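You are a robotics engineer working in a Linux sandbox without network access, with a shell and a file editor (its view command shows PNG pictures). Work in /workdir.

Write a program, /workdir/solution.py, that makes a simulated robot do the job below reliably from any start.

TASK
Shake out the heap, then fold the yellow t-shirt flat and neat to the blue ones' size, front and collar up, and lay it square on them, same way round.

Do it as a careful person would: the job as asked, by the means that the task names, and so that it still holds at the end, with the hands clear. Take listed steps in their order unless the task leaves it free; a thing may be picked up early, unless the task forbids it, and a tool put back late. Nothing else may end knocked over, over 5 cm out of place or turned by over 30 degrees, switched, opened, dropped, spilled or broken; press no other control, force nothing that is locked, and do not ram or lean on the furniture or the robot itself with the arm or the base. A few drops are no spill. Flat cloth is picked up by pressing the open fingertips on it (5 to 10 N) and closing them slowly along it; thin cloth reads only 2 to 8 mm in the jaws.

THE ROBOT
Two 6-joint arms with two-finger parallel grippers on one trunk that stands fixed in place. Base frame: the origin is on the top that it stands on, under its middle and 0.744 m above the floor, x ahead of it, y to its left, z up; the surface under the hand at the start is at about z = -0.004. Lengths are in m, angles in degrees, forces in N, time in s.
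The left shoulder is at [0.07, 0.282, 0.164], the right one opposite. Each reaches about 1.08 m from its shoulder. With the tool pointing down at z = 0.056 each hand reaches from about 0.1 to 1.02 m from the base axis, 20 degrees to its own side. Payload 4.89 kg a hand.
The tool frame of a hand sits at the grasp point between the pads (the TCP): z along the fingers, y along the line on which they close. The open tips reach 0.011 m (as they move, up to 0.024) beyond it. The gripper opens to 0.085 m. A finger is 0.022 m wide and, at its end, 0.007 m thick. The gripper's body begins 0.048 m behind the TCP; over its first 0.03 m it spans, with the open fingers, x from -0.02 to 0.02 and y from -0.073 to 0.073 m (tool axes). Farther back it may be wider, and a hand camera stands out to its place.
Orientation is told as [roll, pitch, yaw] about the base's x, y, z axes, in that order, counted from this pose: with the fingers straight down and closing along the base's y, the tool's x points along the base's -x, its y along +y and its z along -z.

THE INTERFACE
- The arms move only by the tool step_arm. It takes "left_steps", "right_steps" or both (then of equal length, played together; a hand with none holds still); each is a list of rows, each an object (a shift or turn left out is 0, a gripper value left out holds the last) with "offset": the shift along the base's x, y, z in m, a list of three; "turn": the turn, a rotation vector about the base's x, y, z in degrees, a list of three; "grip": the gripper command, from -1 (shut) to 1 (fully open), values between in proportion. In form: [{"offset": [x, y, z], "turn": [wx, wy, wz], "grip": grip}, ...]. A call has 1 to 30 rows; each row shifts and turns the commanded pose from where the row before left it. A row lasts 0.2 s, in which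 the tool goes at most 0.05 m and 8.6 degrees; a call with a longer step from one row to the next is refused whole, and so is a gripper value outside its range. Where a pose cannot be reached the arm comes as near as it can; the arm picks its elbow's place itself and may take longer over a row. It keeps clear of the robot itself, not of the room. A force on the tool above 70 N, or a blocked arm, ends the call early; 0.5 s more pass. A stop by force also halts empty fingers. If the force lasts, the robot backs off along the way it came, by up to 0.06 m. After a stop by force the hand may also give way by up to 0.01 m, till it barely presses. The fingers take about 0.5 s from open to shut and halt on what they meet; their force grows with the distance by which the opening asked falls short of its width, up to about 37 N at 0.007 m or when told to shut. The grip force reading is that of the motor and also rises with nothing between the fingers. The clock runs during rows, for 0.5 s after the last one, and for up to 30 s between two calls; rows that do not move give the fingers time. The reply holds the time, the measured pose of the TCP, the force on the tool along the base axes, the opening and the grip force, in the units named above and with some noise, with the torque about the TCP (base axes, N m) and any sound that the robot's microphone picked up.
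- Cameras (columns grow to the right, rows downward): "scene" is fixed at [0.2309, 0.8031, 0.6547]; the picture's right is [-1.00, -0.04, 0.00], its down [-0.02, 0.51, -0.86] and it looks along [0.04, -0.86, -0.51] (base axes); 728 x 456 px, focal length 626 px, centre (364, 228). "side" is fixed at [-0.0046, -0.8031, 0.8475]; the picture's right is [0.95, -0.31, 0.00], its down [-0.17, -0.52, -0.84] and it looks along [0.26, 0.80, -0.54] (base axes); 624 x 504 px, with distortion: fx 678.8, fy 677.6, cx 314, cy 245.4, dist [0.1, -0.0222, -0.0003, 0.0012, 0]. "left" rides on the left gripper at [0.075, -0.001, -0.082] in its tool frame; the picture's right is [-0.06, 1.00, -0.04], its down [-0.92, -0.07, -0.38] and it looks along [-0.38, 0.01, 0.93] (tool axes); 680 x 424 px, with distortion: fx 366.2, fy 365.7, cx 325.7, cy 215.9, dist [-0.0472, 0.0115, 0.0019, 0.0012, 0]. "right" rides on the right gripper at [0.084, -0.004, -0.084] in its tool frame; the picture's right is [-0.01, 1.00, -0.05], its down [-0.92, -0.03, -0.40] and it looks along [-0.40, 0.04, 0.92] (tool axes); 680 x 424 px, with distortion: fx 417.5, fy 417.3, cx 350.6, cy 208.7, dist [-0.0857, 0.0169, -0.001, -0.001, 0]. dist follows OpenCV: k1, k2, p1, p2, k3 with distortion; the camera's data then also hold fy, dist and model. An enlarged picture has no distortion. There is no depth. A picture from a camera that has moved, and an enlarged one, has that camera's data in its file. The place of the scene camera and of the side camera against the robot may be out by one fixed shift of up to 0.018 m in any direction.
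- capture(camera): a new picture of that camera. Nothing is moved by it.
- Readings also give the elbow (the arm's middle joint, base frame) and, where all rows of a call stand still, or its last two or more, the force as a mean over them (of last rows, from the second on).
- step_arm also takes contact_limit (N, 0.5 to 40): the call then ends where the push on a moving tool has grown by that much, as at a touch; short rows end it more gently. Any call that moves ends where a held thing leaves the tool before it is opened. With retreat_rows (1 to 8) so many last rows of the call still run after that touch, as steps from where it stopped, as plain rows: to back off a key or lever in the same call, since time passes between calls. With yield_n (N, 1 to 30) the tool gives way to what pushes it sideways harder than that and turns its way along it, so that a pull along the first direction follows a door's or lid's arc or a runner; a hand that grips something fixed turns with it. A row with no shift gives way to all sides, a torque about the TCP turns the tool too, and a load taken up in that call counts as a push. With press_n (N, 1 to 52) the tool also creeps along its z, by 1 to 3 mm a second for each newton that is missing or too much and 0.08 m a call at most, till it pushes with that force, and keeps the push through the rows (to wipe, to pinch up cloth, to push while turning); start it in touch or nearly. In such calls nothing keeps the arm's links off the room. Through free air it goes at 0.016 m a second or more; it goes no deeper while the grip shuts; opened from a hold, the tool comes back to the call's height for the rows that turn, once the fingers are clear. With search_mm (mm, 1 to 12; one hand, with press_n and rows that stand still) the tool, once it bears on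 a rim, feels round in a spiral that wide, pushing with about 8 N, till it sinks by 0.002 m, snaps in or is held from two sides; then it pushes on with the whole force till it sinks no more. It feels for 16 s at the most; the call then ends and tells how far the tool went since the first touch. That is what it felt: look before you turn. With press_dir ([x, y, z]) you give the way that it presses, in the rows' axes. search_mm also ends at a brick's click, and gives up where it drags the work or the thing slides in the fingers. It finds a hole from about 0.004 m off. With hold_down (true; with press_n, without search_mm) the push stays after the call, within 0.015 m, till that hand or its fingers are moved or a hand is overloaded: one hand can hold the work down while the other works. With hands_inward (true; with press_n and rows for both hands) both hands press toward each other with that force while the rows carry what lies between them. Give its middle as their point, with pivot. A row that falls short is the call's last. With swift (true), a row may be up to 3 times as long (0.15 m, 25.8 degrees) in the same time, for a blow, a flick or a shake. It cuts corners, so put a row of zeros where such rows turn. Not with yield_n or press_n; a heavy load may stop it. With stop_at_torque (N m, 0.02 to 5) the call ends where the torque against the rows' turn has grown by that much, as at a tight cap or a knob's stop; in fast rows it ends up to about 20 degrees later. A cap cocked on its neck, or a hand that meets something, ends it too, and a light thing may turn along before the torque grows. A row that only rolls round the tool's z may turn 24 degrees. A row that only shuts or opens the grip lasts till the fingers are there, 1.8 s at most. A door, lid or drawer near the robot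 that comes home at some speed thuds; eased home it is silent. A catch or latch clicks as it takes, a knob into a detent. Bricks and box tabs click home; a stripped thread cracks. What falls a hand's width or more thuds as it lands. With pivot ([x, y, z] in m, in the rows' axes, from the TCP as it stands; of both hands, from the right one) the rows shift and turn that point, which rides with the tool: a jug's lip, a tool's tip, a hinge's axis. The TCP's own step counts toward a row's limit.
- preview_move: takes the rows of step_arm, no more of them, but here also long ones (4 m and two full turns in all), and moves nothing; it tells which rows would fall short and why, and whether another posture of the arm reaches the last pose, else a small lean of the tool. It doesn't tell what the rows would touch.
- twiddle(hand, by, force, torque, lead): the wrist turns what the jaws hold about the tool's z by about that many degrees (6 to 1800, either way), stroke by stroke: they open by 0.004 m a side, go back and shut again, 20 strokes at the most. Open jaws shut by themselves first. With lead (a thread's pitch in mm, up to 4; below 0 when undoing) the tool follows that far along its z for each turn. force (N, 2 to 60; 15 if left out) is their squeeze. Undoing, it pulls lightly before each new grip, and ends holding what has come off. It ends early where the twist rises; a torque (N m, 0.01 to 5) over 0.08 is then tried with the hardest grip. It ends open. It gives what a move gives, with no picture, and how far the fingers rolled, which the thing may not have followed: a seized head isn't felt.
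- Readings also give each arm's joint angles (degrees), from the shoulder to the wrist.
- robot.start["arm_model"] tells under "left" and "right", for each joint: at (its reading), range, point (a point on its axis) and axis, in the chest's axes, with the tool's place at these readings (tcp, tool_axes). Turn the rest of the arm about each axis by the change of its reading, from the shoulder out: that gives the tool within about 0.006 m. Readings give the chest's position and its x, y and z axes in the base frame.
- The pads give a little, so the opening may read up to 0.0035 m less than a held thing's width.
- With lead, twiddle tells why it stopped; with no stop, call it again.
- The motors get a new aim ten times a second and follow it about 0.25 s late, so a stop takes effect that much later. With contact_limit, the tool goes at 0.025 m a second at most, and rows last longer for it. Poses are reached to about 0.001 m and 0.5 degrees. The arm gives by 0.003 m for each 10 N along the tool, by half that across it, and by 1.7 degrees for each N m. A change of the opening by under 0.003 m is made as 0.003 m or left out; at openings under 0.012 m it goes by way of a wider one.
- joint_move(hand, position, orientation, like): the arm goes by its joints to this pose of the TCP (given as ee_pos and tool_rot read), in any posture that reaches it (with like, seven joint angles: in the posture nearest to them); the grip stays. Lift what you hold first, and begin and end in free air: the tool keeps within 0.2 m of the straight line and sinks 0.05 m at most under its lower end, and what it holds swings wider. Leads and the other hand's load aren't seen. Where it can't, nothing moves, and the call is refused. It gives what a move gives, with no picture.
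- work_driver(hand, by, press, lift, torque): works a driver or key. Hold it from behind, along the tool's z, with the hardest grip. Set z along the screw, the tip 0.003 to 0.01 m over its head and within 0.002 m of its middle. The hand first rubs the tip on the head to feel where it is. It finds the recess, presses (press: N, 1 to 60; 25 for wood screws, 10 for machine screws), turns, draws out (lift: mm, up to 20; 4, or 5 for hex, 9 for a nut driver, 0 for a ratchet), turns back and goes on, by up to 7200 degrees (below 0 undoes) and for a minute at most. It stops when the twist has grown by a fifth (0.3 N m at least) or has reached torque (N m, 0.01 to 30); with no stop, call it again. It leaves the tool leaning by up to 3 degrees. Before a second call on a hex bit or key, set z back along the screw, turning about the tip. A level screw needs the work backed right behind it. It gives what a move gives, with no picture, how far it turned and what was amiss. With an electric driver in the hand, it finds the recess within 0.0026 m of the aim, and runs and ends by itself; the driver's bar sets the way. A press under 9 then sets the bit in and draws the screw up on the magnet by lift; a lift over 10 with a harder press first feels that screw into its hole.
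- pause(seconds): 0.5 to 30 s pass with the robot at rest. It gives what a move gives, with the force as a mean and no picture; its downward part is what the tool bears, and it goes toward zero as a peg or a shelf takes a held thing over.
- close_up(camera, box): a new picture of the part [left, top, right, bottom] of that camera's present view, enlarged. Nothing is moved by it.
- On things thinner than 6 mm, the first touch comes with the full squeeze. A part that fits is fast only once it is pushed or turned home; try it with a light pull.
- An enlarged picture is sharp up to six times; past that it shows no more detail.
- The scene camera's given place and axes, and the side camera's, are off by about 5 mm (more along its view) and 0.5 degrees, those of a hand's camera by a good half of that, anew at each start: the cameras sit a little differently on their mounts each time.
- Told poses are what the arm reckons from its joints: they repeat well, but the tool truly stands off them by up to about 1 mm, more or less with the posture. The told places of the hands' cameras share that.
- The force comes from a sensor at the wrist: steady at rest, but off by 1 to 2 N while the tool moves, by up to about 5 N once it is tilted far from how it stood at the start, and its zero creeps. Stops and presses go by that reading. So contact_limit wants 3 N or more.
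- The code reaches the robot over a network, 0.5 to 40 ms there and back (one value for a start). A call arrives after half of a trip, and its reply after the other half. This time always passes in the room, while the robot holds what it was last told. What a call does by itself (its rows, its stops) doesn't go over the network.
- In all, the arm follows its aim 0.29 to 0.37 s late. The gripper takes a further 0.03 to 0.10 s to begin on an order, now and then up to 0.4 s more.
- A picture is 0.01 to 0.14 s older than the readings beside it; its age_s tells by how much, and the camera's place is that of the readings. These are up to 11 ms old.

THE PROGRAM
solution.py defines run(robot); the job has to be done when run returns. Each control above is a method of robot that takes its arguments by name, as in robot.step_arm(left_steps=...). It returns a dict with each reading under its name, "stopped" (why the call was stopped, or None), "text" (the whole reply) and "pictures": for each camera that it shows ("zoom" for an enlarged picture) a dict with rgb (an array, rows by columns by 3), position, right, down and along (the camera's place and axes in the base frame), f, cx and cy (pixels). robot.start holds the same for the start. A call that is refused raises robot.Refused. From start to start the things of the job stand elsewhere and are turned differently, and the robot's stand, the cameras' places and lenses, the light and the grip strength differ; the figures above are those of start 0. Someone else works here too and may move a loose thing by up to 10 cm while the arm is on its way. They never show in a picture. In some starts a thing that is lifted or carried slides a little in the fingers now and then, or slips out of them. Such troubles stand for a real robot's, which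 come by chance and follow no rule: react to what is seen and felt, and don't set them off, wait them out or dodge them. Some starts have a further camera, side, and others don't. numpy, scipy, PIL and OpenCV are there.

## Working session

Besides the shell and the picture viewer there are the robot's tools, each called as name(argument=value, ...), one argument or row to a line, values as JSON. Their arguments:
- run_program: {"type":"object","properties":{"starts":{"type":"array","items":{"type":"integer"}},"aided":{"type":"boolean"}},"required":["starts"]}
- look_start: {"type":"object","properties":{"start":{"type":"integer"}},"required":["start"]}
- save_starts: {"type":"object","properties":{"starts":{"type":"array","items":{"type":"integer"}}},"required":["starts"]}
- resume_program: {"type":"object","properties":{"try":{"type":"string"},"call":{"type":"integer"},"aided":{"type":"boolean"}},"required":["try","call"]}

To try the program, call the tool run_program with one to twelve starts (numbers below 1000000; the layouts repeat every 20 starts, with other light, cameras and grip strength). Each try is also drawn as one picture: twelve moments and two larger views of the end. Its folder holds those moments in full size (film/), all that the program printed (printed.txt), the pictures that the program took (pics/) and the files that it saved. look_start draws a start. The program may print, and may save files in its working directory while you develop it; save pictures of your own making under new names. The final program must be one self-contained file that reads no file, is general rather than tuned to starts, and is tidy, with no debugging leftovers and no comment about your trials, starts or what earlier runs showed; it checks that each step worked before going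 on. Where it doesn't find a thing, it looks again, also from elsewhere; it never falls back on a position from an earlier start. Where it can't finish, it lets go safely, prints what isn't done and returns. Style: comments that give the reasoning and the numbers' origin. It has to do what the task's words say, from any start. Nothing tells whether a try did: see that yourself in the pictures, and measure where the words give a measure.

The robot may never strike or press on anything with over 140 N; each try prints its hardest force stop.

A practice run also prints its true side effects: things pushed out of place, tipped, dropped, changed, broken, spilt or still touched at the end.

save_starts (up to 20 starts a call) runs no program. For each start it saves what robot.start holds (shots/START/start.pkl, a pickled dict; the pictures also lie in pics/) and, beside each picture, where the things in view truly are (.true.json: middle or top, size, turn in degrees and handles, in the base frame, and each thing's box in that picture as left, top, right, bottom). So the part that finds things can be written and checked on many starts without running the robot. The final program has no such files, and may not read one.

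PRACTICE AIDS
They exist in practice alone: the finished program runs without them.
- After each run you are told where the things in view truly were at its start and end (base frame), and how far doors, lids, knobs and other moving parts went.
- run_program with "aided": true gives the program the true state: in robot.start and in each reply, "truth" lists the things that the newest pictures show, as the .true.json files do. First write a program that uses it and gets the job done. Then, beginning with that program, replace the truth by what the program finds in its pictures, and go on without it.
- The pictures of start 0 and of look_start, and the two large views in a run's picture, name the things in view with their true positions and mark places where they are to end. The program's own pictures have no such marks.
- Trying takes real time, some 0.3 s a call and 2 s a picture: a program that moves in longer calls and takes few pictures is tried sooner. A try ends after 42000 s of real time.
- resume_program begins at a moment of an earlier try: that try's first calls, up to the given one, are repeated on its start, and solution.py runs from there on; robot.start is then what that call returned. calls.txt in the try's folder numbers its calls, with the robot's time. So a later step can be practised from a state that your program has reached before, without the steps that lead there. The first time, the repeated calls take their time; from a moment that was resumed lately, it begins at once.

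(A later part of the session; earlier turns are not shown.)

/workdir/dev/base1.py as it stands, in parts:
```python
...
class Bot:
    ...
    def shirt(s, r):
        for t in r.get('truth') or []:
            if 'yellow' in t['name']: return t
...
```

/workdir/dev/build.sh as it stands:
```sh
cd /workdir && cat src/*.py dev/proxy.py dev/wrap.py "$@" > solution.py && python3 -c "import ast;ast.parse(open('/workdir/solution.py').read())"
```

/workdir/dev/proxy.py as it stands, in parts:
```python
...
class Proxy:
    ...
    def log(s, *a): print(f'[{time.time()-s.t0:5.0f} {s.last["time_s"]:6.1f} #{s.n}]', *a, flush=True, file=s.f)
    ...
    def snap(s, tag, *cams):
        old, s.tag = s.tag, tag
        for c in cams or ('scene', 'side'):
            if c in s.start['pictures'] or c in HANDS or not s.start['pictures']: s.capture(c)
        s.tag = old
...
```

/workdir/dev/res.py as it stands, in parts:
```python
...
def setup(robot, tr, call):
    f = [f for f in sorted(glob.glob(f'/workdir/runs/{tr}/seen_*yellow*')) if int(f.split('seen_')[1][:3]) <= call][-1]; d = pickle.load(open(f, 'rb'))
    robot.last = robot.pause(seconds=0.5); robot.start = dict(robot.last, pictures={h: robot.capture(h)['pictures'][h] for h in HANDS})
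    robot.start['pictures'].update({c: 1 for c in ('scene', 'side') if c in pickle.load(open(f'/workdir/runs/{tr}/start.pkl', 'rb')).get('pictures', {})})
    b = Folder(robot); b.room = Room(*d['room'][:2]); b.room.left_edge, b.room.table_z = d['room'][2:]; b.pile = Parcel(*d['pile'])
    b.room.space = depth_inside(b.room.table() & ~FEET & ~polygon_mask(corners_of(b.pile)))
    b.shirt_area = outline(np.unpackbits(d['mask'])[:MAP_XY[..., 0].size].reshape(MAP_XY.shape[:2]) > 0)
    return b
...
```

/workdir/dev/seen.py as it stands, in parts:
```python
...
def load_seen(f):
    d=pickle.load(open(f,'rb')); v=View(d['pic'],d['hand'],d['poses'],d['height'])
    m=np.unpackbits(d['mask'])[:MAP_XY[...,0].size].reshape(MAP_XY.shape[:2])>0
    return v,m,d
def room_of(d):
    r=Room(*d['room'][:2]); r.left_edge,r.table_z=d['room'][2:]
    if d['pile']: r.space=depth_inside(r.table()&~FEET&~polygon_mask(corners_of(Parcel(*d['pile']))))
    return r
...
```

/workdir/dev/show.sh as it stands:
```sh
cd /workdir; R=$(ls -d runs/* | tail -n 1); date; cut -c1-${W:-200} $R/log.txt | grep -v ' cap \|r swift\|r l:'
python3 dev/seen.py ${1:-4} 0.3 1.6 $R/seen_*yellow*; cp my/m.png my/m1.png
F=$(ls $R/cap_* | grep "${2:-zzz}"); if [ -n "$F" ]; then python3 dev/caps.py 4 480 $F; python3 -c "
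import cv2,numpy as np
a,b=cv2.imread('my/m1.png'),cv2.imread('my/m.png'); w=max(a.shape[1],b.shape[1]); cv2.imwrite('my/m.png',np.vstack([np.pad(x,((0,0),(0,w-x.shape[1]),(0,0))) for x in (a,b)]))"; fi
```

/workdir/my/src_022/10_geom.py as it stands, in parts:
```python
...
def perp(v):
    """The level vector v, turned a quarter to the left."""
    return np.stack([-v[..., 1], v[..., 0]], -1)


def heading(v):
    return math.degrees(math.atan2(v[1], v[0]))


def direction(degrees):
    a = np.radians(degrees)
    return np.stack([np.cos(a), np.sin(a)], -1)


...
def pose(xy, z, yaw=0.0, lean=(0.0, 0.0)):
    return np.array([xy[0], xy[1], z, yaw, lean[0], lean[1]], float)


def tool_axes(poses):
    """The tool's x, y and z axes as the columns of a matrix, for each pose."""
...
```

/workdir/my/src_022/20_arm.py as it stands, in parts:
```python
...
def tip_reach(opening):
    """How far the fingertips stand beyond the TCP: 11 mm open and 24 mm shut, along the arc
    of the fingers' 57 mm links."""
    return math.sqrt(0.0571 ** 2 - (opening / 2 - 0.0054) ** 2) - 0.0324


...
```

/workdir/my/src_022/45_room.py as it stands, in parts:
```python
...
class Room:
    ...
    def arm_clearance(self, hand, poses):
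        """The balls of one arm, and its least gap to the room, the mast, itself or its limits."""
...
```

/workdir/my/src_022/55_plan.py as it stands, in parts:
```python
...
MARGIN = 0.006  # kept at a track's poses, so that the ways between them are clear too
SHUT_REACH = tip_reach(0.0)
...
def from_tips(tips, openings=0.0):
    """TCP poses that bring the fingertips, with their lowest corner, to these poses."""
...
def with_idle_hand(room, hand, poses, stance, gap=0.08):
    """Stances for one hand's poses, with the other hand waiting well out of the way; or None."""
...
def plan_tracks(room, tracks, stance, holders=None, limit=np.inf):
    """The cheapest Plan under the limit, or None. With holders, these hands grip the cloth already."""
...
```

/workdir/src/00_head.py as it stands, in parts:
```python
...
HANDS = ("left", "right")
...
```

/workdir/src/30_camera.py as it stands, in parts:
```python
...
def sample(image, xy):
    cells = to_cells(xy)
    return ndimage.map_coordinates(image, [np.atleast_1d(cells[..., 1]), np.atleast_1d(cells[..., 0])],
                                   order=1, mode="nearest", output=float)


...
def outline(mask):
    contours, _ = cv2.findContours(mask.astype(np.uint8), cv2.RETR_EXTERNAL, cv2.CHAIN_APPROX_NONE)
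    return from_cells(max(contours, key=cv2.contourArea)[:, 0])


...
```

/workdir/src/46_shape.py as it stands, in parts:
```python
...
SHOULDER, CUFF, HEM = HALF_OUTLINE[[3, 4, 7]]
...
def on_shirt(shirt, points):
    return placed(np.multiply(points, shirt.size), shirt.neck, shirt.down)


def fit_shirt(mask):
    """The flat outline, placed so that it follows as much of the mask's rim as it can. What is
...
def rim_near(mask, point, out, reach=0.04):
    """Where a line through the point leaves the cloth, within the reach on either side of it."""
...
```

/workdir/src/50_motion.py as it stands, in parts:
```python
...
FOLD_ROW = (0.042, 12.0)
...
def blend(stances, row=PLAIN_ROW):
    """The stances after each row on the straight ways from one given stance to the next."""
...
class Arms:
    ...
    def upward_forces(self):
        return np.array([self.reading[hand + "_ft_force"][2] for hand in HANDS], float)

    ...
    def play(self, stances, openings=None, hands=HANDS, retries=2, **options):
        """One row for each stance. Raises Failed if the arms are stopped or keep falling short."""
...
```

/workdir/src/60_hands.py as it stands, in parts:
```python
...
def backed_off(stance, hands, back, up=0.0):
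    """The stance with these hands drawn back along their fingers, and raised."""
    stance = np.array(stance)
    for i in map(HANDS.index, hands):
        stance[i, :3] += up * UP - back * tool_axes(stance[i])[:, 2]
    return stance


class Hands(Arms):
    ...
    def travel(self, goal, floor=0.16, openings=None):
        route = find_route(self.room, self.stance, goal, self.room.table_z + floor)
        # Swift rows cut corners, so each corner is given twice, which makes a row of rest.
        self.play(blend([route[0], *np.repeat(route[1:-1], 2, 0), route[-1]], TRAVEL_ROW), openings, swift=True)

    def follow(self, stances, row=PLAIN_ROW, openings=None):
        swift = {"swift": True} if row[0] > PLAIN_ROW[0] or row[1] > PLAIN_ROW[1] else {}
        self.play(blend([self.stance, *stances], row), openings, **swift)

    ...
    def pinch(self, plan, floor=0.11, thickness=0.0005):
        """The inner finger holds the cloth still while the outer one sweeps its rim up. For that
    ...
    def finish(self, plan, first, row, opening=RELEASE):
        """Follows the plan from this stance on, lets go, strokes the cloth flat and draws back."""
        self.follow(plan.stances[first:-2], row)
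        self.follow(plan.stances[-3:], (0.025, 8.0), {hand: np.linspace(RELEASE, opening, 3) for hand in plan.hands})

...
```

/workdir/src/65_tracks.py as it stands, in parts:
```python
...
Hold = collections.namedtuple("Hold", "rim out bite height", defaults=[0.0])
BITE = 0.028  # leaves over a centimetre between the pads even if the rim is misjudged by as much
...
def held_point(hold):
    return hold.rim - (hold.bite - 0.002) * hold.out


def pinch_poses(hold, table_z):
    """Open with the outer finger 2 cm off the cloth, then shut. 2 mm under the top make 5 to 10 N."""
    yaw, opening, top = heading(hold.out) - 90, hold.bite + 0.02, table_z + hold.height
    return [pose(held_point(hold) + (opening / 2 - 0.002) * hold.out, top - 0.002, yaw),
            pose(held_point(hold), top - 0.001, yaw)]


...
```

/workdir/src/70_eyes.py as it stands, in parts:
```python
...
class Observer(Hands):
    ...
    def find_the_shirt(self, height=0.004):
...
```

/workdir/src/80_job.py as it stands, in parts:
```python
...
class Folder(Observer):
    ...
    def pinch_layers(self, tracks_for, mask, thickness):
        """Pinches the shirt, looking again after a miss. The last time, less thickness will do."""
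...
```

View /workdir/my/m.png

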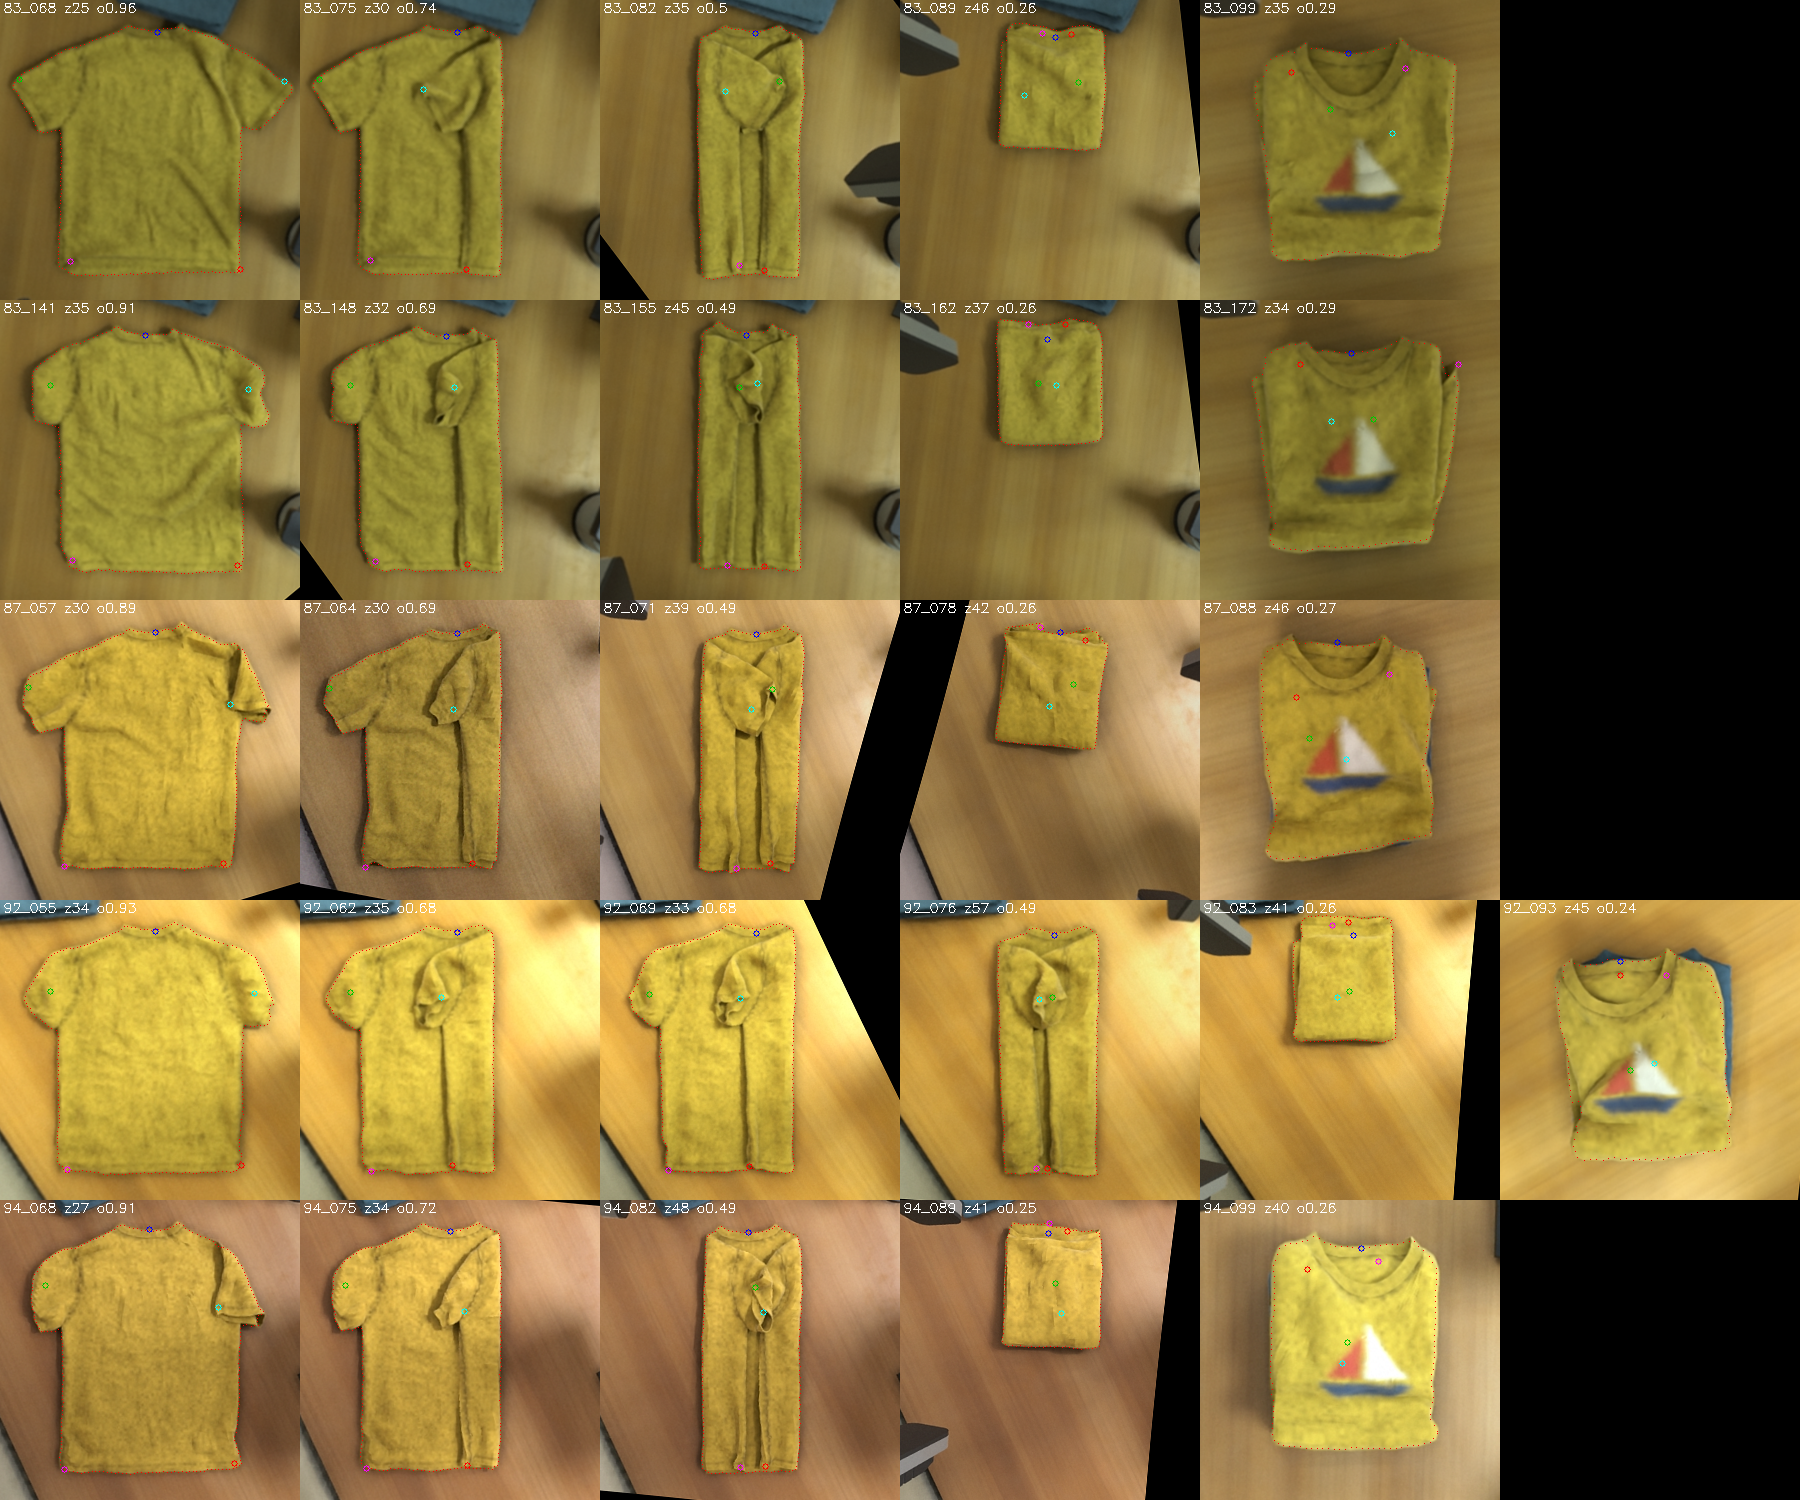

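```bash
cd /workdir && nproc && free -g | head -2 && cat > dev/e14.py <<'EOF'
def side_holds(shirt, side, mask):
    out = side * perp(shirt.down)
    rims = on_shirt(shirt, np.array([HEM - [0.02, 0], CUFF]) * [1, side])
    rim = outline(mask)
    rims = [rim_near(mask, rims[0], out), rim_near(mask, rim[rim @ out > (rim @ out).max() - 0.012].mean(0), out)]
    return [Hold(rim, out, BITE) for rim in rims]
def drag_tracks(shirt, side, way, tz, mask):
    out = []
    for hold in side_holds(shirt, side, mask):
        tr = pinch_poses(hold, tz)
        for ahead, up, lean in ((0.0, 0.025, 0), (way - 0.01, 0.02, 25), (way, 0.012, 30), (way + 0.7 * BITE, 0.01, 30)):
            tr.append(pose(held_point(hold) + ahead * hold.out, tz + up, tr[0][3], lean * hold.out))
        out.append(tr)
    return np.array(out)
def dev_run(robot):
    b = setup(robot, '023_start92', 55)
    v, mask = b.find_the_shirt(); shirt = fit_shirt(mask)
    for side in (-1, 1):
        plan = plan_tracks(b.room, drag_tracks(shirt, side, 0.09, b.room.table_z, mask), b.stance)
        robot.log('plan', side, plan and plan.cost)
        if plan and b.pinch(plan):
            b.finish(plan, 3, FOLD_ROW)
        v, mask = b.find_the_shirt(); shirt = fit_shirt(mask)
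EOF
cat > dev/t26.py <<'EOF'
exec(open('/workdir/dev/seen.py').read().split("if __name__")[0])
exec(open('/workdir/dev/e14.py').read())
for run in sorted(glob.glob('runs/023_*')):
    F=sorted(glob.glob(f'{run}/seen_*yellow*')); tag=[f.split('yellow_')[1][:-4] for f in F]
    for i in range(1,len(F)):
        if tag[i]=='fold' and tag[i-1]!='fold':
            v,m,d=load_seen(F[i-1]); s=fit_shirt(m); r=room_of(d); o=[]
            for side in (1,-1):
                p=plan_tracks(r,drag_tracks(s,side,0.09,r.table_z,m),d['stance'])
                out=side*perp(s.down)
                o+=[side,'reach %.3f'%((outline(m)-s.neck)@out).max(),'cost',p and round(p.cost,1),'space %.3f'%sample(r.space,outline(m)+0.09*out).min(),'|']
            print(F[i-1][5:25],*o)
EOF
python3 dev/t26.py; sh dev/build.sh dev/res.py dev/e14.py
```

```text
2
               total        used        free      shared  buff/cache   available
Mem:               3           0           3           0           0           3
023_start80/seen_077 1 reach 0.217 cost 3.6 space 0.065 | -1 reach 0.194 cost 23.0 space 0.010 |
023_start80/seen_140 1 reach 0.213 cost 5.9 space 0.078 | -1 reach 0.200 cost 23.4 space 0.012 |
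023_start81/seen_057 1 reach 0.217 cost 0.6 space -0.072 | -1 reach 0.220 cost None space -0.053 |
023_start81/seen_106 1 reach 0.216 cost 0.4 space -0.073 | -1 reach 0.201 cost 21.3 space -0.056 |
023_start82/seen_059 1 reach 0.205 cost 6.4 space 0.054 | -1 reach 0.231 cost None space -0.016 |
023_start82/seen_150 1 reach 0.206 cost 2.2 space 0.041 | -1 reach 0.203 cost 1.2 space -0.008 |
023_start83/seen_068 1 reach 0.251 cost None space -0.012 | -1 reach 0.243 cost None space -0.011 |
023_start83/seen_141 1 reach 0.210 cost 7.0 space -0.038 | -1 reach 0.209 cost 6.1 space 0.047 |
023_start84/seen_068 1 reach 0.215 cost 2.5 space -0.052 | -1 reach 0.186 cost 4.1 space 0.049 |
023_start87/seen_057 1 reach 0.208 cost 11.1 space 0.085 | -1 reach 0.224 cost None space -0.031 |
023_start88/seen_081 1 reach 0.185 cost 1.2 space 0.019 | -1 reach 0.201 cost None space -0.040 |
023_start89/seen_055 1 reach 0.243 cost 16.1 space 0.042 | -1 reach 0.244 cost None space -0.020 |
023_start89/seen_129 1 reach 0.227 cost 13.5 space 0.054 | -1 reach 0.244 cost None space -0.042 |
023_start92/seen_055 1 reach 0.217 cost 9.5 space 0.047 | -1 reach 0.222 cost None space -0.042 |
023_start94/seen_068 1 reach 0.199 cost 21.1 space 0.008 | -1 reach 0.211 cost None space -0.035 |
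023_start96/seen_055 1 reach 0.217 cost 4.1 space 0.030 | -1 reach 0.219 cost 43.5 space -0.005 |
023_start99/seen_077 1 reach 0.218 cost 11.9 space 0.024 | -1 reach 0.185 cost 29.9 space -0.020 |
```

```bash
cd /workdir && cat > dev/e15.py <<'EOF'
def plan_tips(b, tips, opening):
    """one hand, upright or leaning sideways, through these tip poses"""
    best = None
    for lean in (0, 12, -12, 24, -24, 36, -36):
        for hand in HANDS:
            for turn in (-360, -180, 0, 180, 360):
                t = np.array(tips); t[:, 3] += turn; t[:, 4:] = lean * direction(t[0, 3])
                p = from_tips(t); p[:, :3] += (SHUT_REACH - tip_reach(opening)) * tool_axes(p)[..., 2]
                gap = b.room.arm_clearance(hand, blend([p[0], *p]))[1].min()
                if gap < MARGIN: continue
                st = with_idle_hand(b.room, hand, p, b.stance)
                if st is not None and (best is None or gap > best[0]): best = (gap, hand, st)
        if best: return best[1:]
def touch(b, hand, st, force):
    b.follow([backed_off(st, [hand], 0, 0.03)]); f0 = b.upward_forces()
    b.follow([backed_off(st, [hand], 0, u) for u in (0.012, 0.004, 0.004)]); dz = 0.004
    for _ in range(5):
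        f = (b.upward_forces() - f0)[HANDS.index(hand)]
        if f > force - 1: break
        dz -= 0.0003 * (force - max(f, 0)) + 0.001 * (f < 1); b.follow([backed_off(st, [hand], 0, dz)] * 2)
    return dz
def gather(b, robot, shirt, side):
    tz = b.room.table_z; out = side * perp(shirt.down); yaw = heading(out) - 90
    p = on_shirt(shirt, [0.09, side * 0.15]) - 0.0425 * out
    hand, st = plan_tips(b, [pose(p, tz + 0.05, yaw), pose(p, tz, yaw), pose(p - 0.0425 * out, tz, yaw)], 0.085)
    b.travel(st[0], 0.11, {hand: 0.085}); dz = touch(b, hand, st[1], 5)
    ops = np.linspace(0.085, 0.012, 9)
    way = [backed_off(st[1] + (st[2] - st[1]) * (1 - o / 0.085), [hand], 0 * (tip_reach(o) - tip_reach(0.085)), dz) for o in ops]
    b.play(way, {hand: ops}); robot.snap('mid', hand, 'scene')
    b.play(way[::-1], {hand: ops[::-1]}); b.follow(st[:1])
def slide(b, robot, shirt, side, way=0.09, opening=0.07):
    tz = b.room.table_z; out = side * perp(shirt.down); yaw = heading(shirt.down) - 90
    p = on_shirt(shirt, [0.09, side * 0.14])
    hand, st = plan_tips(b, [pose(p, tz + 0.05, yaw), pose(p, tz, yaw), pose(p - way * out, tz, yaw)], opening)
    b.travel(st[0], 0.11, {hand: opening}); dz = touch(b, hand, st[1], 4)
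    b.follow([backed_off(st[2], [hand], 0, dz)], (0.02, 8)); robot.snap('mid', hand, 'scene')
    b.follow([backed_off(st[1], [hand], 0, dz)], (0.02, 8)); b.follow(st[:1])
def dev_run(robot):
    b = setup(robot, '023_start92', 55)
    v, mask = b.find_the_shirt(); shirt = fit_shirt(mask)
    for side, f in ((-1, slide), (1, gather)):
        f(b, robot, shirt, side)
        v, mask = b.find_the_shirt(); shirt = fit_shirt(mask)
EOF
grep -n "pinch\|>>" runs/023_start92/log.txt | head -20; sed -n 1,200p runs/023_start92/log.txt | grep -A8 '>> fold' | cut -c1-200
```

```text
14:[   27   16.7 #12] >> free_the_hands
19:[   30   19.1 #15] >> draw_out [0.0, 0.0] 0.04
24:[  110   25.6 #18] == pinch True cpu 0.1
32:[  368   38.3 #24] >> draw_out [-0.707, -0.707] 0.028
37:[  417   43.8 #27] == pinch True cpu 0.0
45:[  604   55.7 #33] >> spread_by_ends [-0.707, -0.707]
50:[  665   66.4 #36] == pinch True cpu 0.7
62:[  892   81.6 #44] >> lay_flat [[0.343, 0.459], [-0.278, -0.961], 0.991, '<(168,)>', '<(168,)>'] True
67:[ 1015  113.3 #47] == pinch True cpu 0.1
80:[ 1355  131.6 #55] >> fold [[0.311, -0.073], [0.428, 0.904], 1.025, '<(168,)>', '<(168,)>']
84:[ 1435  138.6 #58] == pinch True cpu 0.1
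94:[ 1670  154.4 #67] == pinch False cpu 0.1
100:[ 1728  162.9 #72] == pinch True cpu 0.0
109:[ 1883  176.3 #79] == pinch True cpu 0.1
117:[ 2033  184.5 #83] >> stack [[0.359, 0.002], [-0.415, -0.91], 0.222, 0.179]
124:[ 2155  193.3 #88] == pinch True cpu 0.1
[ 1355  131.6 #55] >> fold [[0.311, -0.073], [0.428, 0.904], 1.025, '<(168,)>', '<(168,)>']
[ 1358  134.9 #56]   8r swift=True l:[0.3475,0.3645,0.0689] F[-0.7,-0.1,0.9] o48.4 r:[0.1737,0.1306,0.0683] F[0.5,0.6,-0.3] o48.0
[ 1373  136.2 #57]   3r l:[0.348,0.3647,0.0195] F[-0.7,0.6,4.1] o48.4 r:[0.1764,0.135,0.0216] F[0.9,-1.0,7.5] o48.4
[ 1435  138.6 #58]   5r l:[0.3676,0.3553,0.0227] F[-0.8,0.5,1.4] o2.8 r:[0.1957,0.126,0.0254] F[0.1,1.6,3.6] o3.2
[ 1435  138.6 #58] == pinch True cpu 0.1
[ 1518  141.5 #59]   10r swift=True l:[0.4698,0.2996,0.035] F[1.3,-1.1,0.6] o2.8 r:[0.4082,0.0296,0.031] F[2.1,-1.2,1.5] o2.8
[ 1549  143.2 #60]   4r l:[0.501,0.2756,0.086] F[1.6,-0.9,0.1] o22.0 r:[0.4451,0.0118,0.0825] F[2.0,-0.5,-0.2] o21.6
[ 1555  145.5 #61]   8r swift=True l:[0.4208,0.1894,0.6158] F[-1.1,0.0,-0.2] o85.3 r:[0.3178,-0.114,0.2494] F[0.6,0.5,-0.9] o21.6
[ 1556  145.5 #62]   cap left fold [[0.487, 0.306, 0.011], [0.621, 0.254, 0.012], [0.519, -0.047, -0.003], [0.377, 0.03, 0.022]] [0.303, -0.061, -0.002] 0.68 0.03
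```

```bash
cd /workdir && sed -i 's/0 \* (tip_reach(o)/(tip_reach(o)/; s/np.linspace(0.085, 0.012, 9)/np.array([0.085, 0.08, 0.074, 0.066, 0.056, 0.044, 0.03, 0.014, 0.014])/' dev/e15.py && sh dev/build.sh dev/res.py dev/e15.py
```

```text
(no output)
```

resume_program(
  try="023_start92",
  call=55,
  aided=true,
)

```text
start 92: the program ran to its end; ended at 167 s after 32 calls; force stops 0; side effects: none; picture: runs/024_start92/film.png
truly, at the start (base frame, m): yellow t-shirt middle [0.223, -0.007, 0.026], its own corners (two of the hem, then the upper outer ends) [[0.191, -0.019, 0.004], [0.217, -0.026, -0.003], [0.283, -0.092, -0.003], [0.194, 0.092, -0.002]], the middle of its top edge [0.266, 0.011, -0.002], 21% lying open; folded blue t-shirt middle [0.441, -0.254, 0.026]; folded blue t-shirt middle [0.437, -0.246, 0.006]
truly, at the end (base frame, m): yellow t-shirt middle [0.389, 0.112, 0.001], its own corners (two of the hem, then the upper outer ends) [[0.339, 0.373, 0.012], [0.623, 0.245, 0.012], [0.521, -0.044, -0.003], [0.195, 0.11, -0.003]], the middle of its top edge [0.304, -0.065, -0.002], 94% lying open; folded blue t-shirt middle [0.441, -0.254, 0.026]; folded blue t-shirt middle [0.437, -0.246, 0.006]
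```

```bash
cd /workdir && sh dev/show.sh 4 mid; cut -c1-220 $(ls -d runs/* | tail -n 1)/log.txt
```

```text
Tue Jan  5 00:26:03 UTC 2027
[  166  167.1 #32] END
[    1  132.7 #2]   cap left  [[0.344, 0.374, 0.017], [0.625, 0.248, 0.012], [0.518, -0.048, -0.003], [0.194, 0.108, -0.003]] [0.305, -0.065, -0.002] 0.93 0.029
[    2  132.7 #3]   cap right  [[0.344, 0.374, 0.017], [0.625, 0.248, 0.012], [0.518, -0.048, -0.003], [0.194, 0.108, -0.003]] [0.305, -0.065, -0.002] 0.93 0.029
[    2  133.7 #4]   1r swift=True l:[0.4213,0.1902,0.615] F[-0.6,0.0,0.6] o85.3 r:[0.4933,-0.1701,0.2493] F[1.1,0.4,-0.6] o22.0
[    3  133.7 #5]   cap left  [[0.344, 0.374, 0.017], [0.625, 0.248, 0.012], [0.518, -0.048, -0.003], [0.194, 0.108, -0.003]] [0.305, -0.065, -0.002] 0.93 0.029
[    5  136.6 #6]   8r swift=True l:[0.4796,-0.0501,0.0624] F[-0.1,-0.4,0.8] o70.4 r:[0.5524,-0.3329,0.2499] F[0.8,0.4,0.0] o22.0
[    8  137.5 #7]   1r l:[0.4798,-0.0499,0.0431] F[-0.7,0.1,0.5] o70.4 r:[0.5524,-0.333,0.2499] F[1.1,0.5,0.0] o22.0
[   16  138.8 #8]   3r l:[0.4796,-0.0499,0.0165] F[-0.3,-0.2,2.7] o70.4 r:[0.5524,-0.333,0.2499] F[0.8,0.3,0.1] o22.0
[   24  139.9 #9]   2r l:[0.4796,-0.05,0.0161] F[-0.5,-0.2,2.8] o70.4 r:[0.5524,-0.333,0.2499] F[0.8,0.3,-0.1] o22.0
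[   33  141.0 #10]   2r l:[0.4799,-0.0502,0.0159] F[-0.5,-0.2,3.4] o70.4 r:[0.5524,-0.333,0.2499] F[0.6,0.5,0.1] o22.0
[   41  142.1 #11]   2r l:[0.4799,-0.0502,0.0159] F[-0.8,-0.2,3.4] o70.4 r:[0.5524,-0.333,0.2499] F[0.9,0.4,0.1] o22.0
[   49  143.2 #12]   2r l:[0.4799,-0.0502,0.0159] F[-0.6,-0.2,3.4] o70.4 r:[0.5524,-0.333,0.2499] F[0.7,0.2,0.1] o22.0
[   57  144.2 #13]   2r l:[0.4801,-0.0502,0.0154] F[-0.6,-0.2,5.3] o70.8 r:[0.5524,-0.333,0.2499] F[0.7,0.2,-0.2] o22.0
[   71  145.9 #14]   5r l:[0.3984,-0.0113,0.0156] F[0.9,-0.5,3.9] o70.4 r:[0.5524,-0.333,0.2499] F[0.8,0.0,0.0] o22.0
[   72  145.9 #15]   cap left mid [[0.344, 0.374, 0.017], [0.617, 0.229, 0.012], [0.443, -0.006, -0.003], [0.194, 0.108, -0.003]] [0.304, -0.065, -0.002] 0.79 0.044
[   73  145.9 #16]   cap scene mid [[0.344, 0.374, 0.017], [0.617, 0.229, 0.012], [0.443, -0.006, -0.003], [0.194, 0.108, -0.003]] [0.304, -0.065, -0.002] 0.79 0.044
[   85  147.7 #17]   5r l:[0.4792,-0.0495,0.0156] F[-1.6,0.6,4.0] o70.8 r:[0.5524,-0.3331,0.2499] F[0.6,0.0,0.0] o22.0
[   90  148.8 #18]   2r l:[0.4797,-0.0497,0.0621] F[-0.2,0.1,0.1] o70.4 r:[0.5524,-0.333,0.2499] F[1.0,0.4,0.2] o22.0
[   91  150.9 #19]   7r swift=True l:[0.4533,0.1147,0.5361] F[-0.2,0.1,0.3] o85.3 r:[0.5524,-0.3328,0.2499] F[0.9,0.4,-0.2] o22.0
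[   92  150.9 #20]   cap left  [[0.344, 0.374, 0.017], [0.624, 0.245, 0.012], [0.521, -0.044, -0.003], [0.194, 0.108, -0.003]] [0.305, -0.065, -0.002] 0.93 0.022
[   94  153.8 #21]   8r swift=True l:[0.2387,0.0551,0.0577] F[-0.8,-0.2,0.7] o85.3 r:[0.5523,-0.3331,0.2499] F[0.9,0.6,-0.4] o22.0
[   95  154.7 #22]   1r l:[0.2388,0.0559,0.0373] F[-0.3,0.0,0.9] o85.3 r:[0.5524,-0.3329,0.2499] F[1.1,0.5,-0.4] o22.0
[  100  156.0 #23]   3r l:[0.2388,0.0553,0.0112] F[-0.1,-0.1,1.4] o85.3 r:[0.5524,-0.3331,0.2499] F[0.8,0.7,-0.6] o22.0
[  107  157.1 #24]   2r l:[0.2389,0.0555,0.0098] F[0.0,0.2,2.7] o85.3 r:[0.5524,-0.333,0.2499] F[0.7,0.6,-0.4] o22.0
[  114  158.2 #25]   2r l:[0.239,0.0553,0.0091] F[-0.5,0.6,5.6] o85.3 r:[0.5524,-0.333,0.2499] F[0.9,0.7,-0.5] o22.0
[  138  161.3 #26]   9r l:[0.2705,0.0401,0.0227] F[-1.6,0.5,4.6] o12.7 r:[0.5524,-0.3331,0.2499] F[1.1,0.8,-0.6] o22.0
[  139  161.3 #27]   cap left mid [[0.337, 0.37, 0.015], [0.623, 0.245, 0.012], [0.521, -0.044, -0.003], [0.252, 0.076, -0.003]] [0.303, -0.065, -0.002] 0.85 0.037
[  140  161.3 #28]   cap scene mid [[0.337, 0.37, 0.015], [0.623, 0.245, 0.012], [0.521, -0.044, -0.003], [0.252, 0.076, -0.003]] [0.303, -0.065, -0.002] 0.85 0.037
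[  158  163.9 #29]   9r l:[0.2393,0.0552,0.0092] F[1.0,0.4,6.0] o85.5 r:[0.5524,-0.333,0.2499] F[0.6,0.5,-0.3] o22.0
[  163  165.0 #30]   2r l:[0.2388,0.0555,0.0572] F[-0.1,0.0,-0.1] o85.3 r:[0.5524,-0.333,0.2499] F[1.1,0.5,-0.5] o22.0
[  165  167.1 #31]   7r swift=True l:[0.3667,0.0804,0.5357] F[-0.5,-0.1,-0.3] o85.3 r:[0.5524,-0.333,0.2499] F[1.3,0.2,-0.4] o22.0
[  165  167.1 #32]   cap left  [[0.339, 0.373, 0.012], [0.623, 0.245, 0.012], [0.521, -0.044, -0.003], [0.195, 0.11, -0.003]] [0.304, -0.065, -0.002] 0.94 0.02
[  166  167.1 #32] END
```

View /workdir/my/m.png

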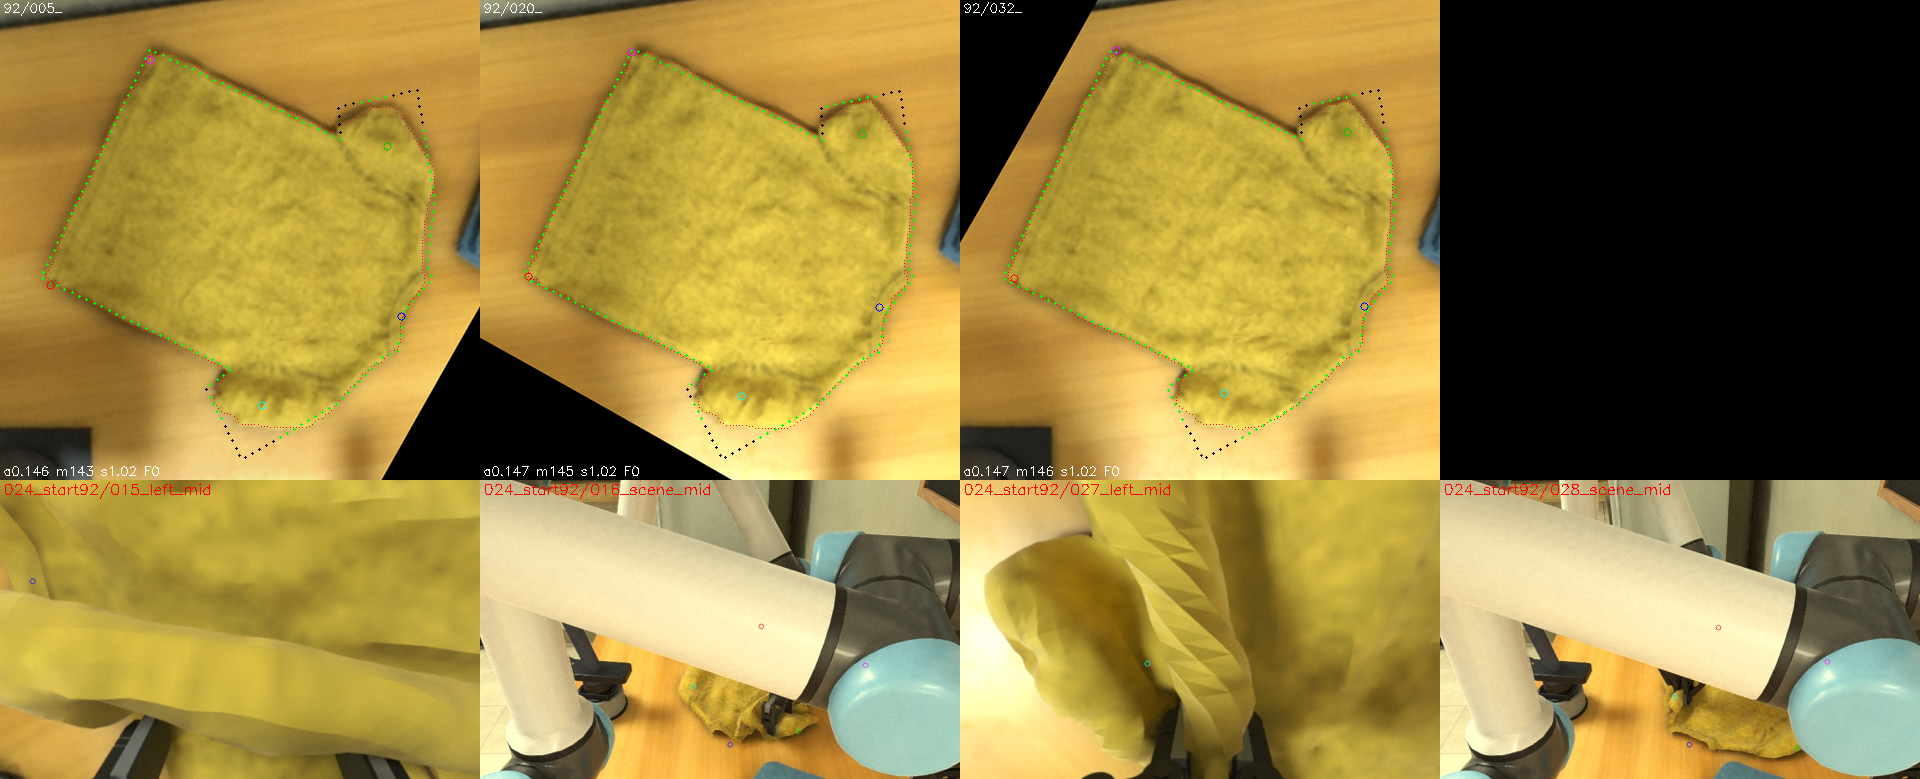

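```bash
cd /workdir && for r in 016 017 018 019 020 021 022; do echo $r $(ls runs/${r}_start78 | grep seen_ | tr '\n' ' '); done; cat dev/e12.py; python3 dev/seen.py 4 0.3 1.5 runs/02[012]_start78/seen_*yellow*
```

```text
016 seen_005_yellow_.pkl
017 seen_005_yellow_.pkl seen_019_yellow_after.pkl seen_033_yellow_after.pkl
018 seen_005_yellow_.pkl seen_021_yellow_after.pkl seen_030_yellow_after.pkl
019 seen_005_yellow_.pkl seen_021_yellow_.pkl seen_037_yellow_.pkl
020 seen_005_yellow_.pkl seen_015_yellow_.pkl seen_025_yellow_.pkl seen_035_yellow_.pkl
021 seen_005_yellow_.pkl seen_015_yellow_.pkl seen_025_yellow_.pkl seen_035_yellow_.pkl
022 seen_005_yellow_.pkl
def sleeve_hold(shirt, side, mask, back=0.022, bite=0.022):
    a, c = on_shirt(shirt, np.array([SHOULDER, CUFF]) * [1, side]); r = unit(c - a); out = side * perp(r)
    end = rim_near(mask, (a + c) / 2 - 0.012 * out, r, 0.08)
    return Hold(rim_near(mask, end - (0.008 + back) * r, out), out, bite), r, (end - a) @ r
def untuck_track(hold, r, tz, way, side):
    track = pinch_poses(hold, tz); p = held_point(hold)
    for dr, do, z, lr, lo, yaw in way: track.append(pose(p + dr * r + do * hold.out, tz + z, track[0][3] - side * yaw, lr * r + lo * hold.out))
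    return np.array(track)
WAYS = {1: [(-0.005, -0.03, 0.085, -30, 0, 0), (-0.04, 0, 0.008, -30, 15, 0), (-0.04, 0.012, 0.008, -30, 15, 0)],
        -1: [(-0.015, -0.025, 0.085, -30, 0, 50), (-0.015, -0.005, 0.02, -30, 15, 40), (-0.01, 0, 0.008, -30, 15, 0), (-0.01, 0.012, 0.008, -30, 15, 0)]}
def cuff_track(shirt, side, mask, tz):
    a, c = on_shirt(shirt, np.array([SHOULDER, CUFF]) * [1, side]); out = side * perp(shirt.down)
    rim = outline(mask); far = rim @ out
    hold = Hold(rim_near(mask, rim[far > far.max() - 0.006].mean(0), out), out, 0.024)
    track = pinch_poses(hold, tz); end = c - 0.014 * out; yaw = track[0][3]
    return np.array(track + [pose((held_point(hold) + end) / 2, tz + 0.04, yaw, 15 * out), pose(end, tz + 0.008, yaw, 30 * out), pose(end + 0.016 * out, tz + 0.008, yaw, 30 * out)])
def dev_run(robot):
    b = setup(robot, '014_start78', 70)
    v, mask = b.find_the_shirt(); shirt = fit_shirt(mask)
    for side in (1, -1):
        hold, r, end = sleeve_hold(shirt, side, mask); robot.log(side, hold, end)
        plan = b.planned([untuck_track(hold, r, b.room.table_z, WAYS[side], side)]); h = plan.hands[0]
        b.pinch(plan)
        b.follow(plan.stances[3:4], FOLD_ROW); robot.snap(f'up', h)
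        b.finish(plan, 4, FOLD_ROW); robot.tag = 'after'
    v, mask = b.find_the_shirt(); shirt = fit_shirt(mask)
    plan = b.planned([cuff_track(shirt, side, mask, b.room.table_z) for side in (1, -1)])
    b.pinch(plan); b.finish(plan, 3, FOLD_ROW); b.find_the_shirt()
```

View /workdir/my/m.png

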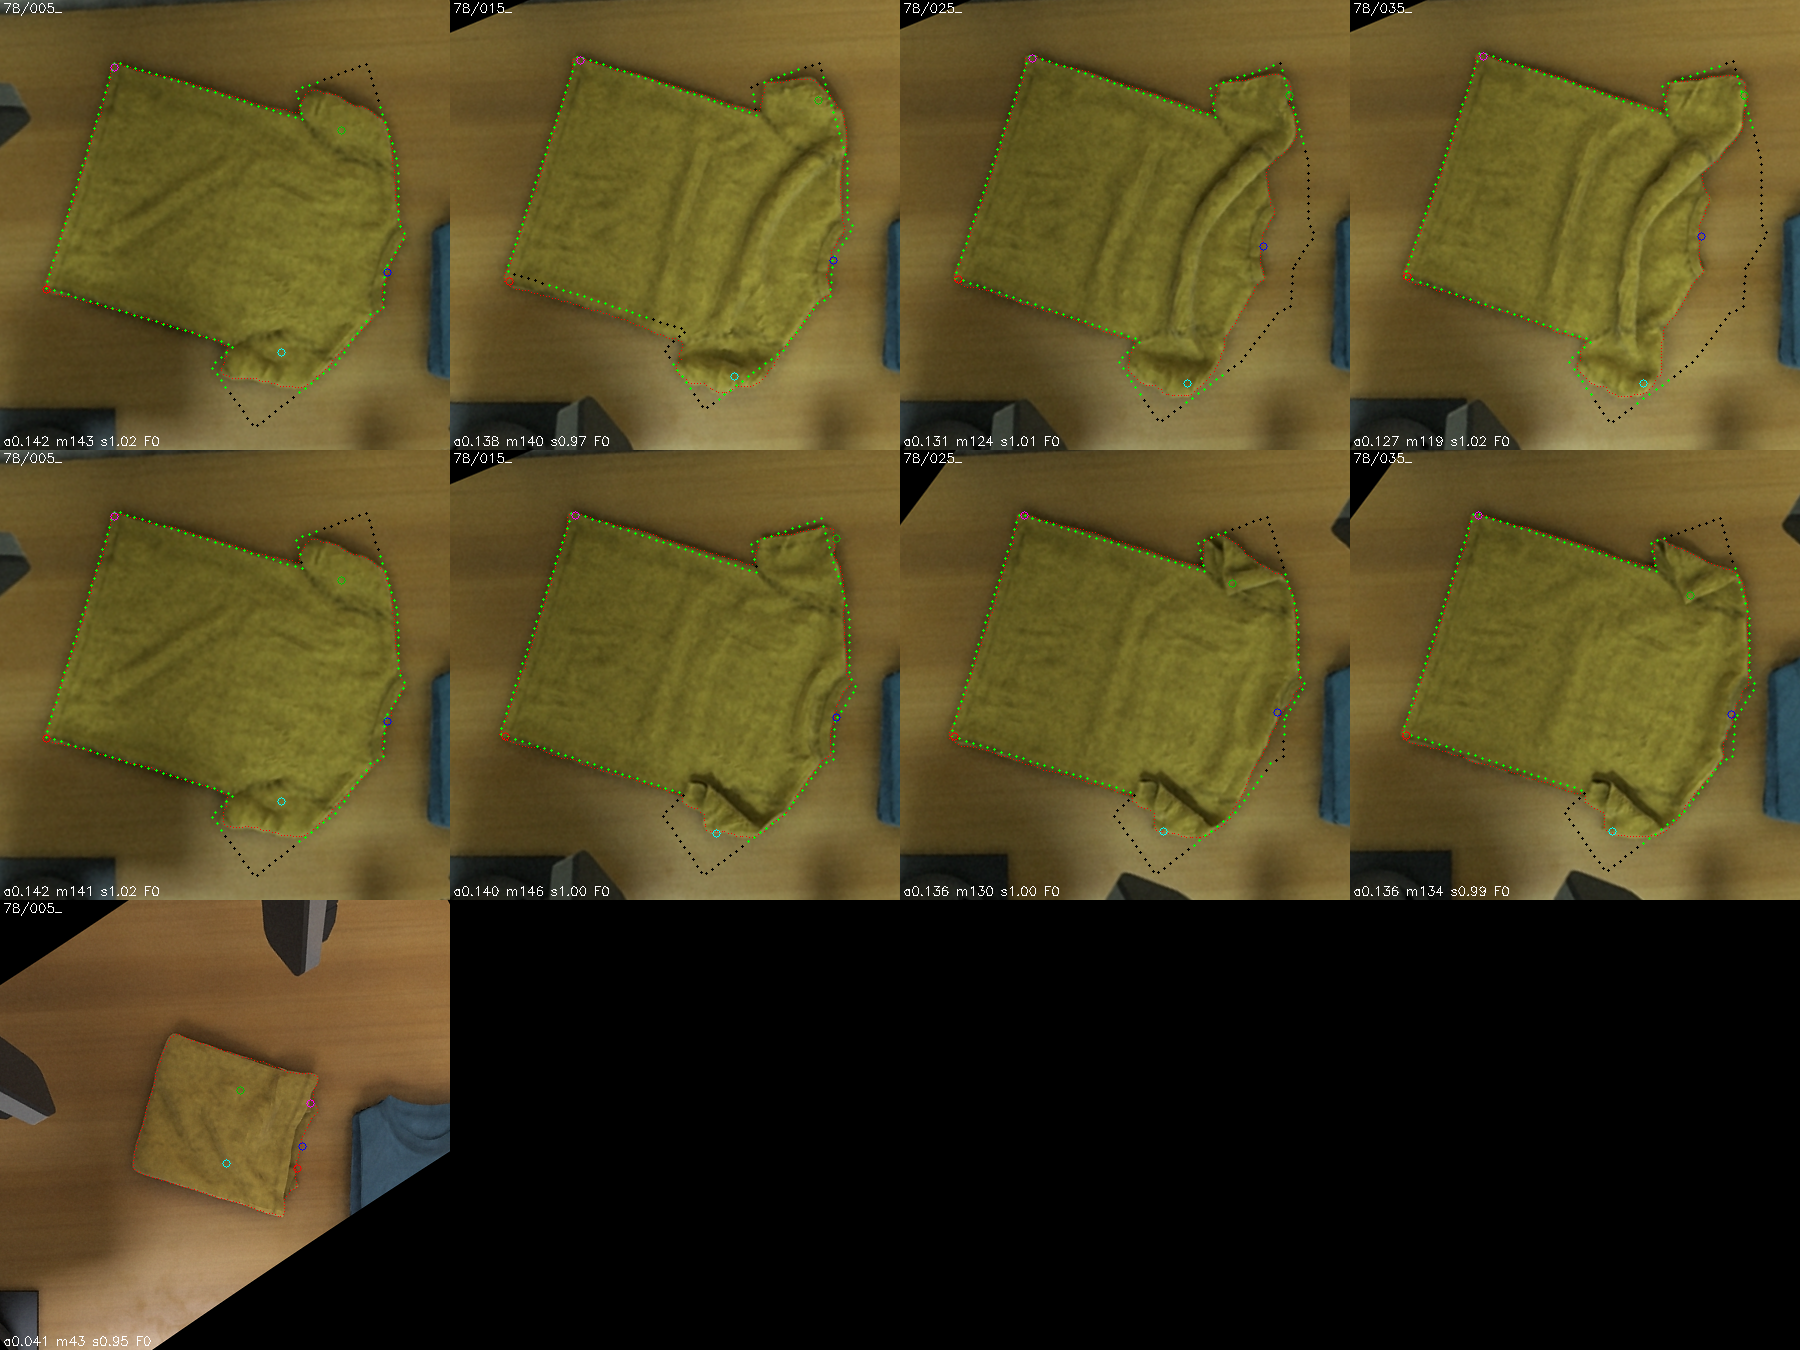

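```bash
cd /workdir && python3 - <<'EOF'
s=open('dev/e15.py').read().split('def touch')[0]
s+='''
def stroke(b, robot, shirt, side, z, opening=0.012):
    tz = b.room.table_z; line = b.pile.width / 2 - 0.008
    a, e = on_shirt(shirt, np.array([[0.105, 2 * line - 0.125], [0.105, 2 * line - 0.26]]) * [1, side]); yaw = heading(e - a)
    hand, st = plan_tips(b, [pose(a, tz + 0.06, yaw), pose(a, tz + z, yaw), pose(e, tz + z, yaw), pose(e, tz + 0.06, yaw)], opening)
    b.travel(st[0], 0.11, {hand: opening}); b.follow([st[1], (st[1] + st[2]) / 2], (0.025, 8)); robot.snap('mid', hand)
    b.follow(st[2:], (0.025, 8))
def dev_run(robot):
    b = setup(robot, '023_start92', 55)
    v, mask = b.find_the_shirt(); shirt = fit_shirt(mask)
    for side, zs in ((1, (0.014, 0.009, 0.006)), (-1, (0.014, 0.009))):
        plan = b.pinch_layers(functools.partial(side_fold_tracks, shirt, side, b.pile.width, b.room.table_z), mask, 0.001)
        b.finish(plan, 3, FOLD_ROW)
        v, mask = b.find_the_shirt(0.007)
        for z in zs:
            stroke(b, robot, shirt, side, z)
            v, mask = b.find_the_shirt(0.007)
'''
open('dev/e16.py','w').write(s)
EOF
sh dev/build.sh dev/res.py dev/e16.py
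```

```text
(no output)
```

resume_program(
  try="023_start92",
  call=55,
  aided=true,
)

```text
start 92: the program ran to its end; ended at 209 s after 55 calls; force stops 0; side effects: none; picture: runs/025_start92/film.png
truly, at the start (base frame, m): yellow t-shirt middle [0.223, -0.007, 0.026], its own corners (two of the hem, then the upper outer ends) [[0.191, -0.019, 0.004], [0.217, -0.026, -0.003], [0.283, -0.092, -0.003], [0.194, 0.092, -0.002]], the middle of its top edge [0.266, 0.011, -0.002], 21% lying open; folded blue t-shirt middle [0.441, -0.254, 0.026]; folded blue t-shirt middle [0.437, -0.246, 0.006]
truly, at the end (base frame, m): yellow t-shirt middle [0.348, 0.145, 0.008], its own corners (two of the hem, then the upper outer ends) [[0.481, 0.28, 0.014], [0.555, 0.262, 0.027], [0.271, 0.219, 0.003], [0.323, 0.066, 0.018]], the middle of its top edge [0.196, 0.017, 0.0], 44% lying open
```

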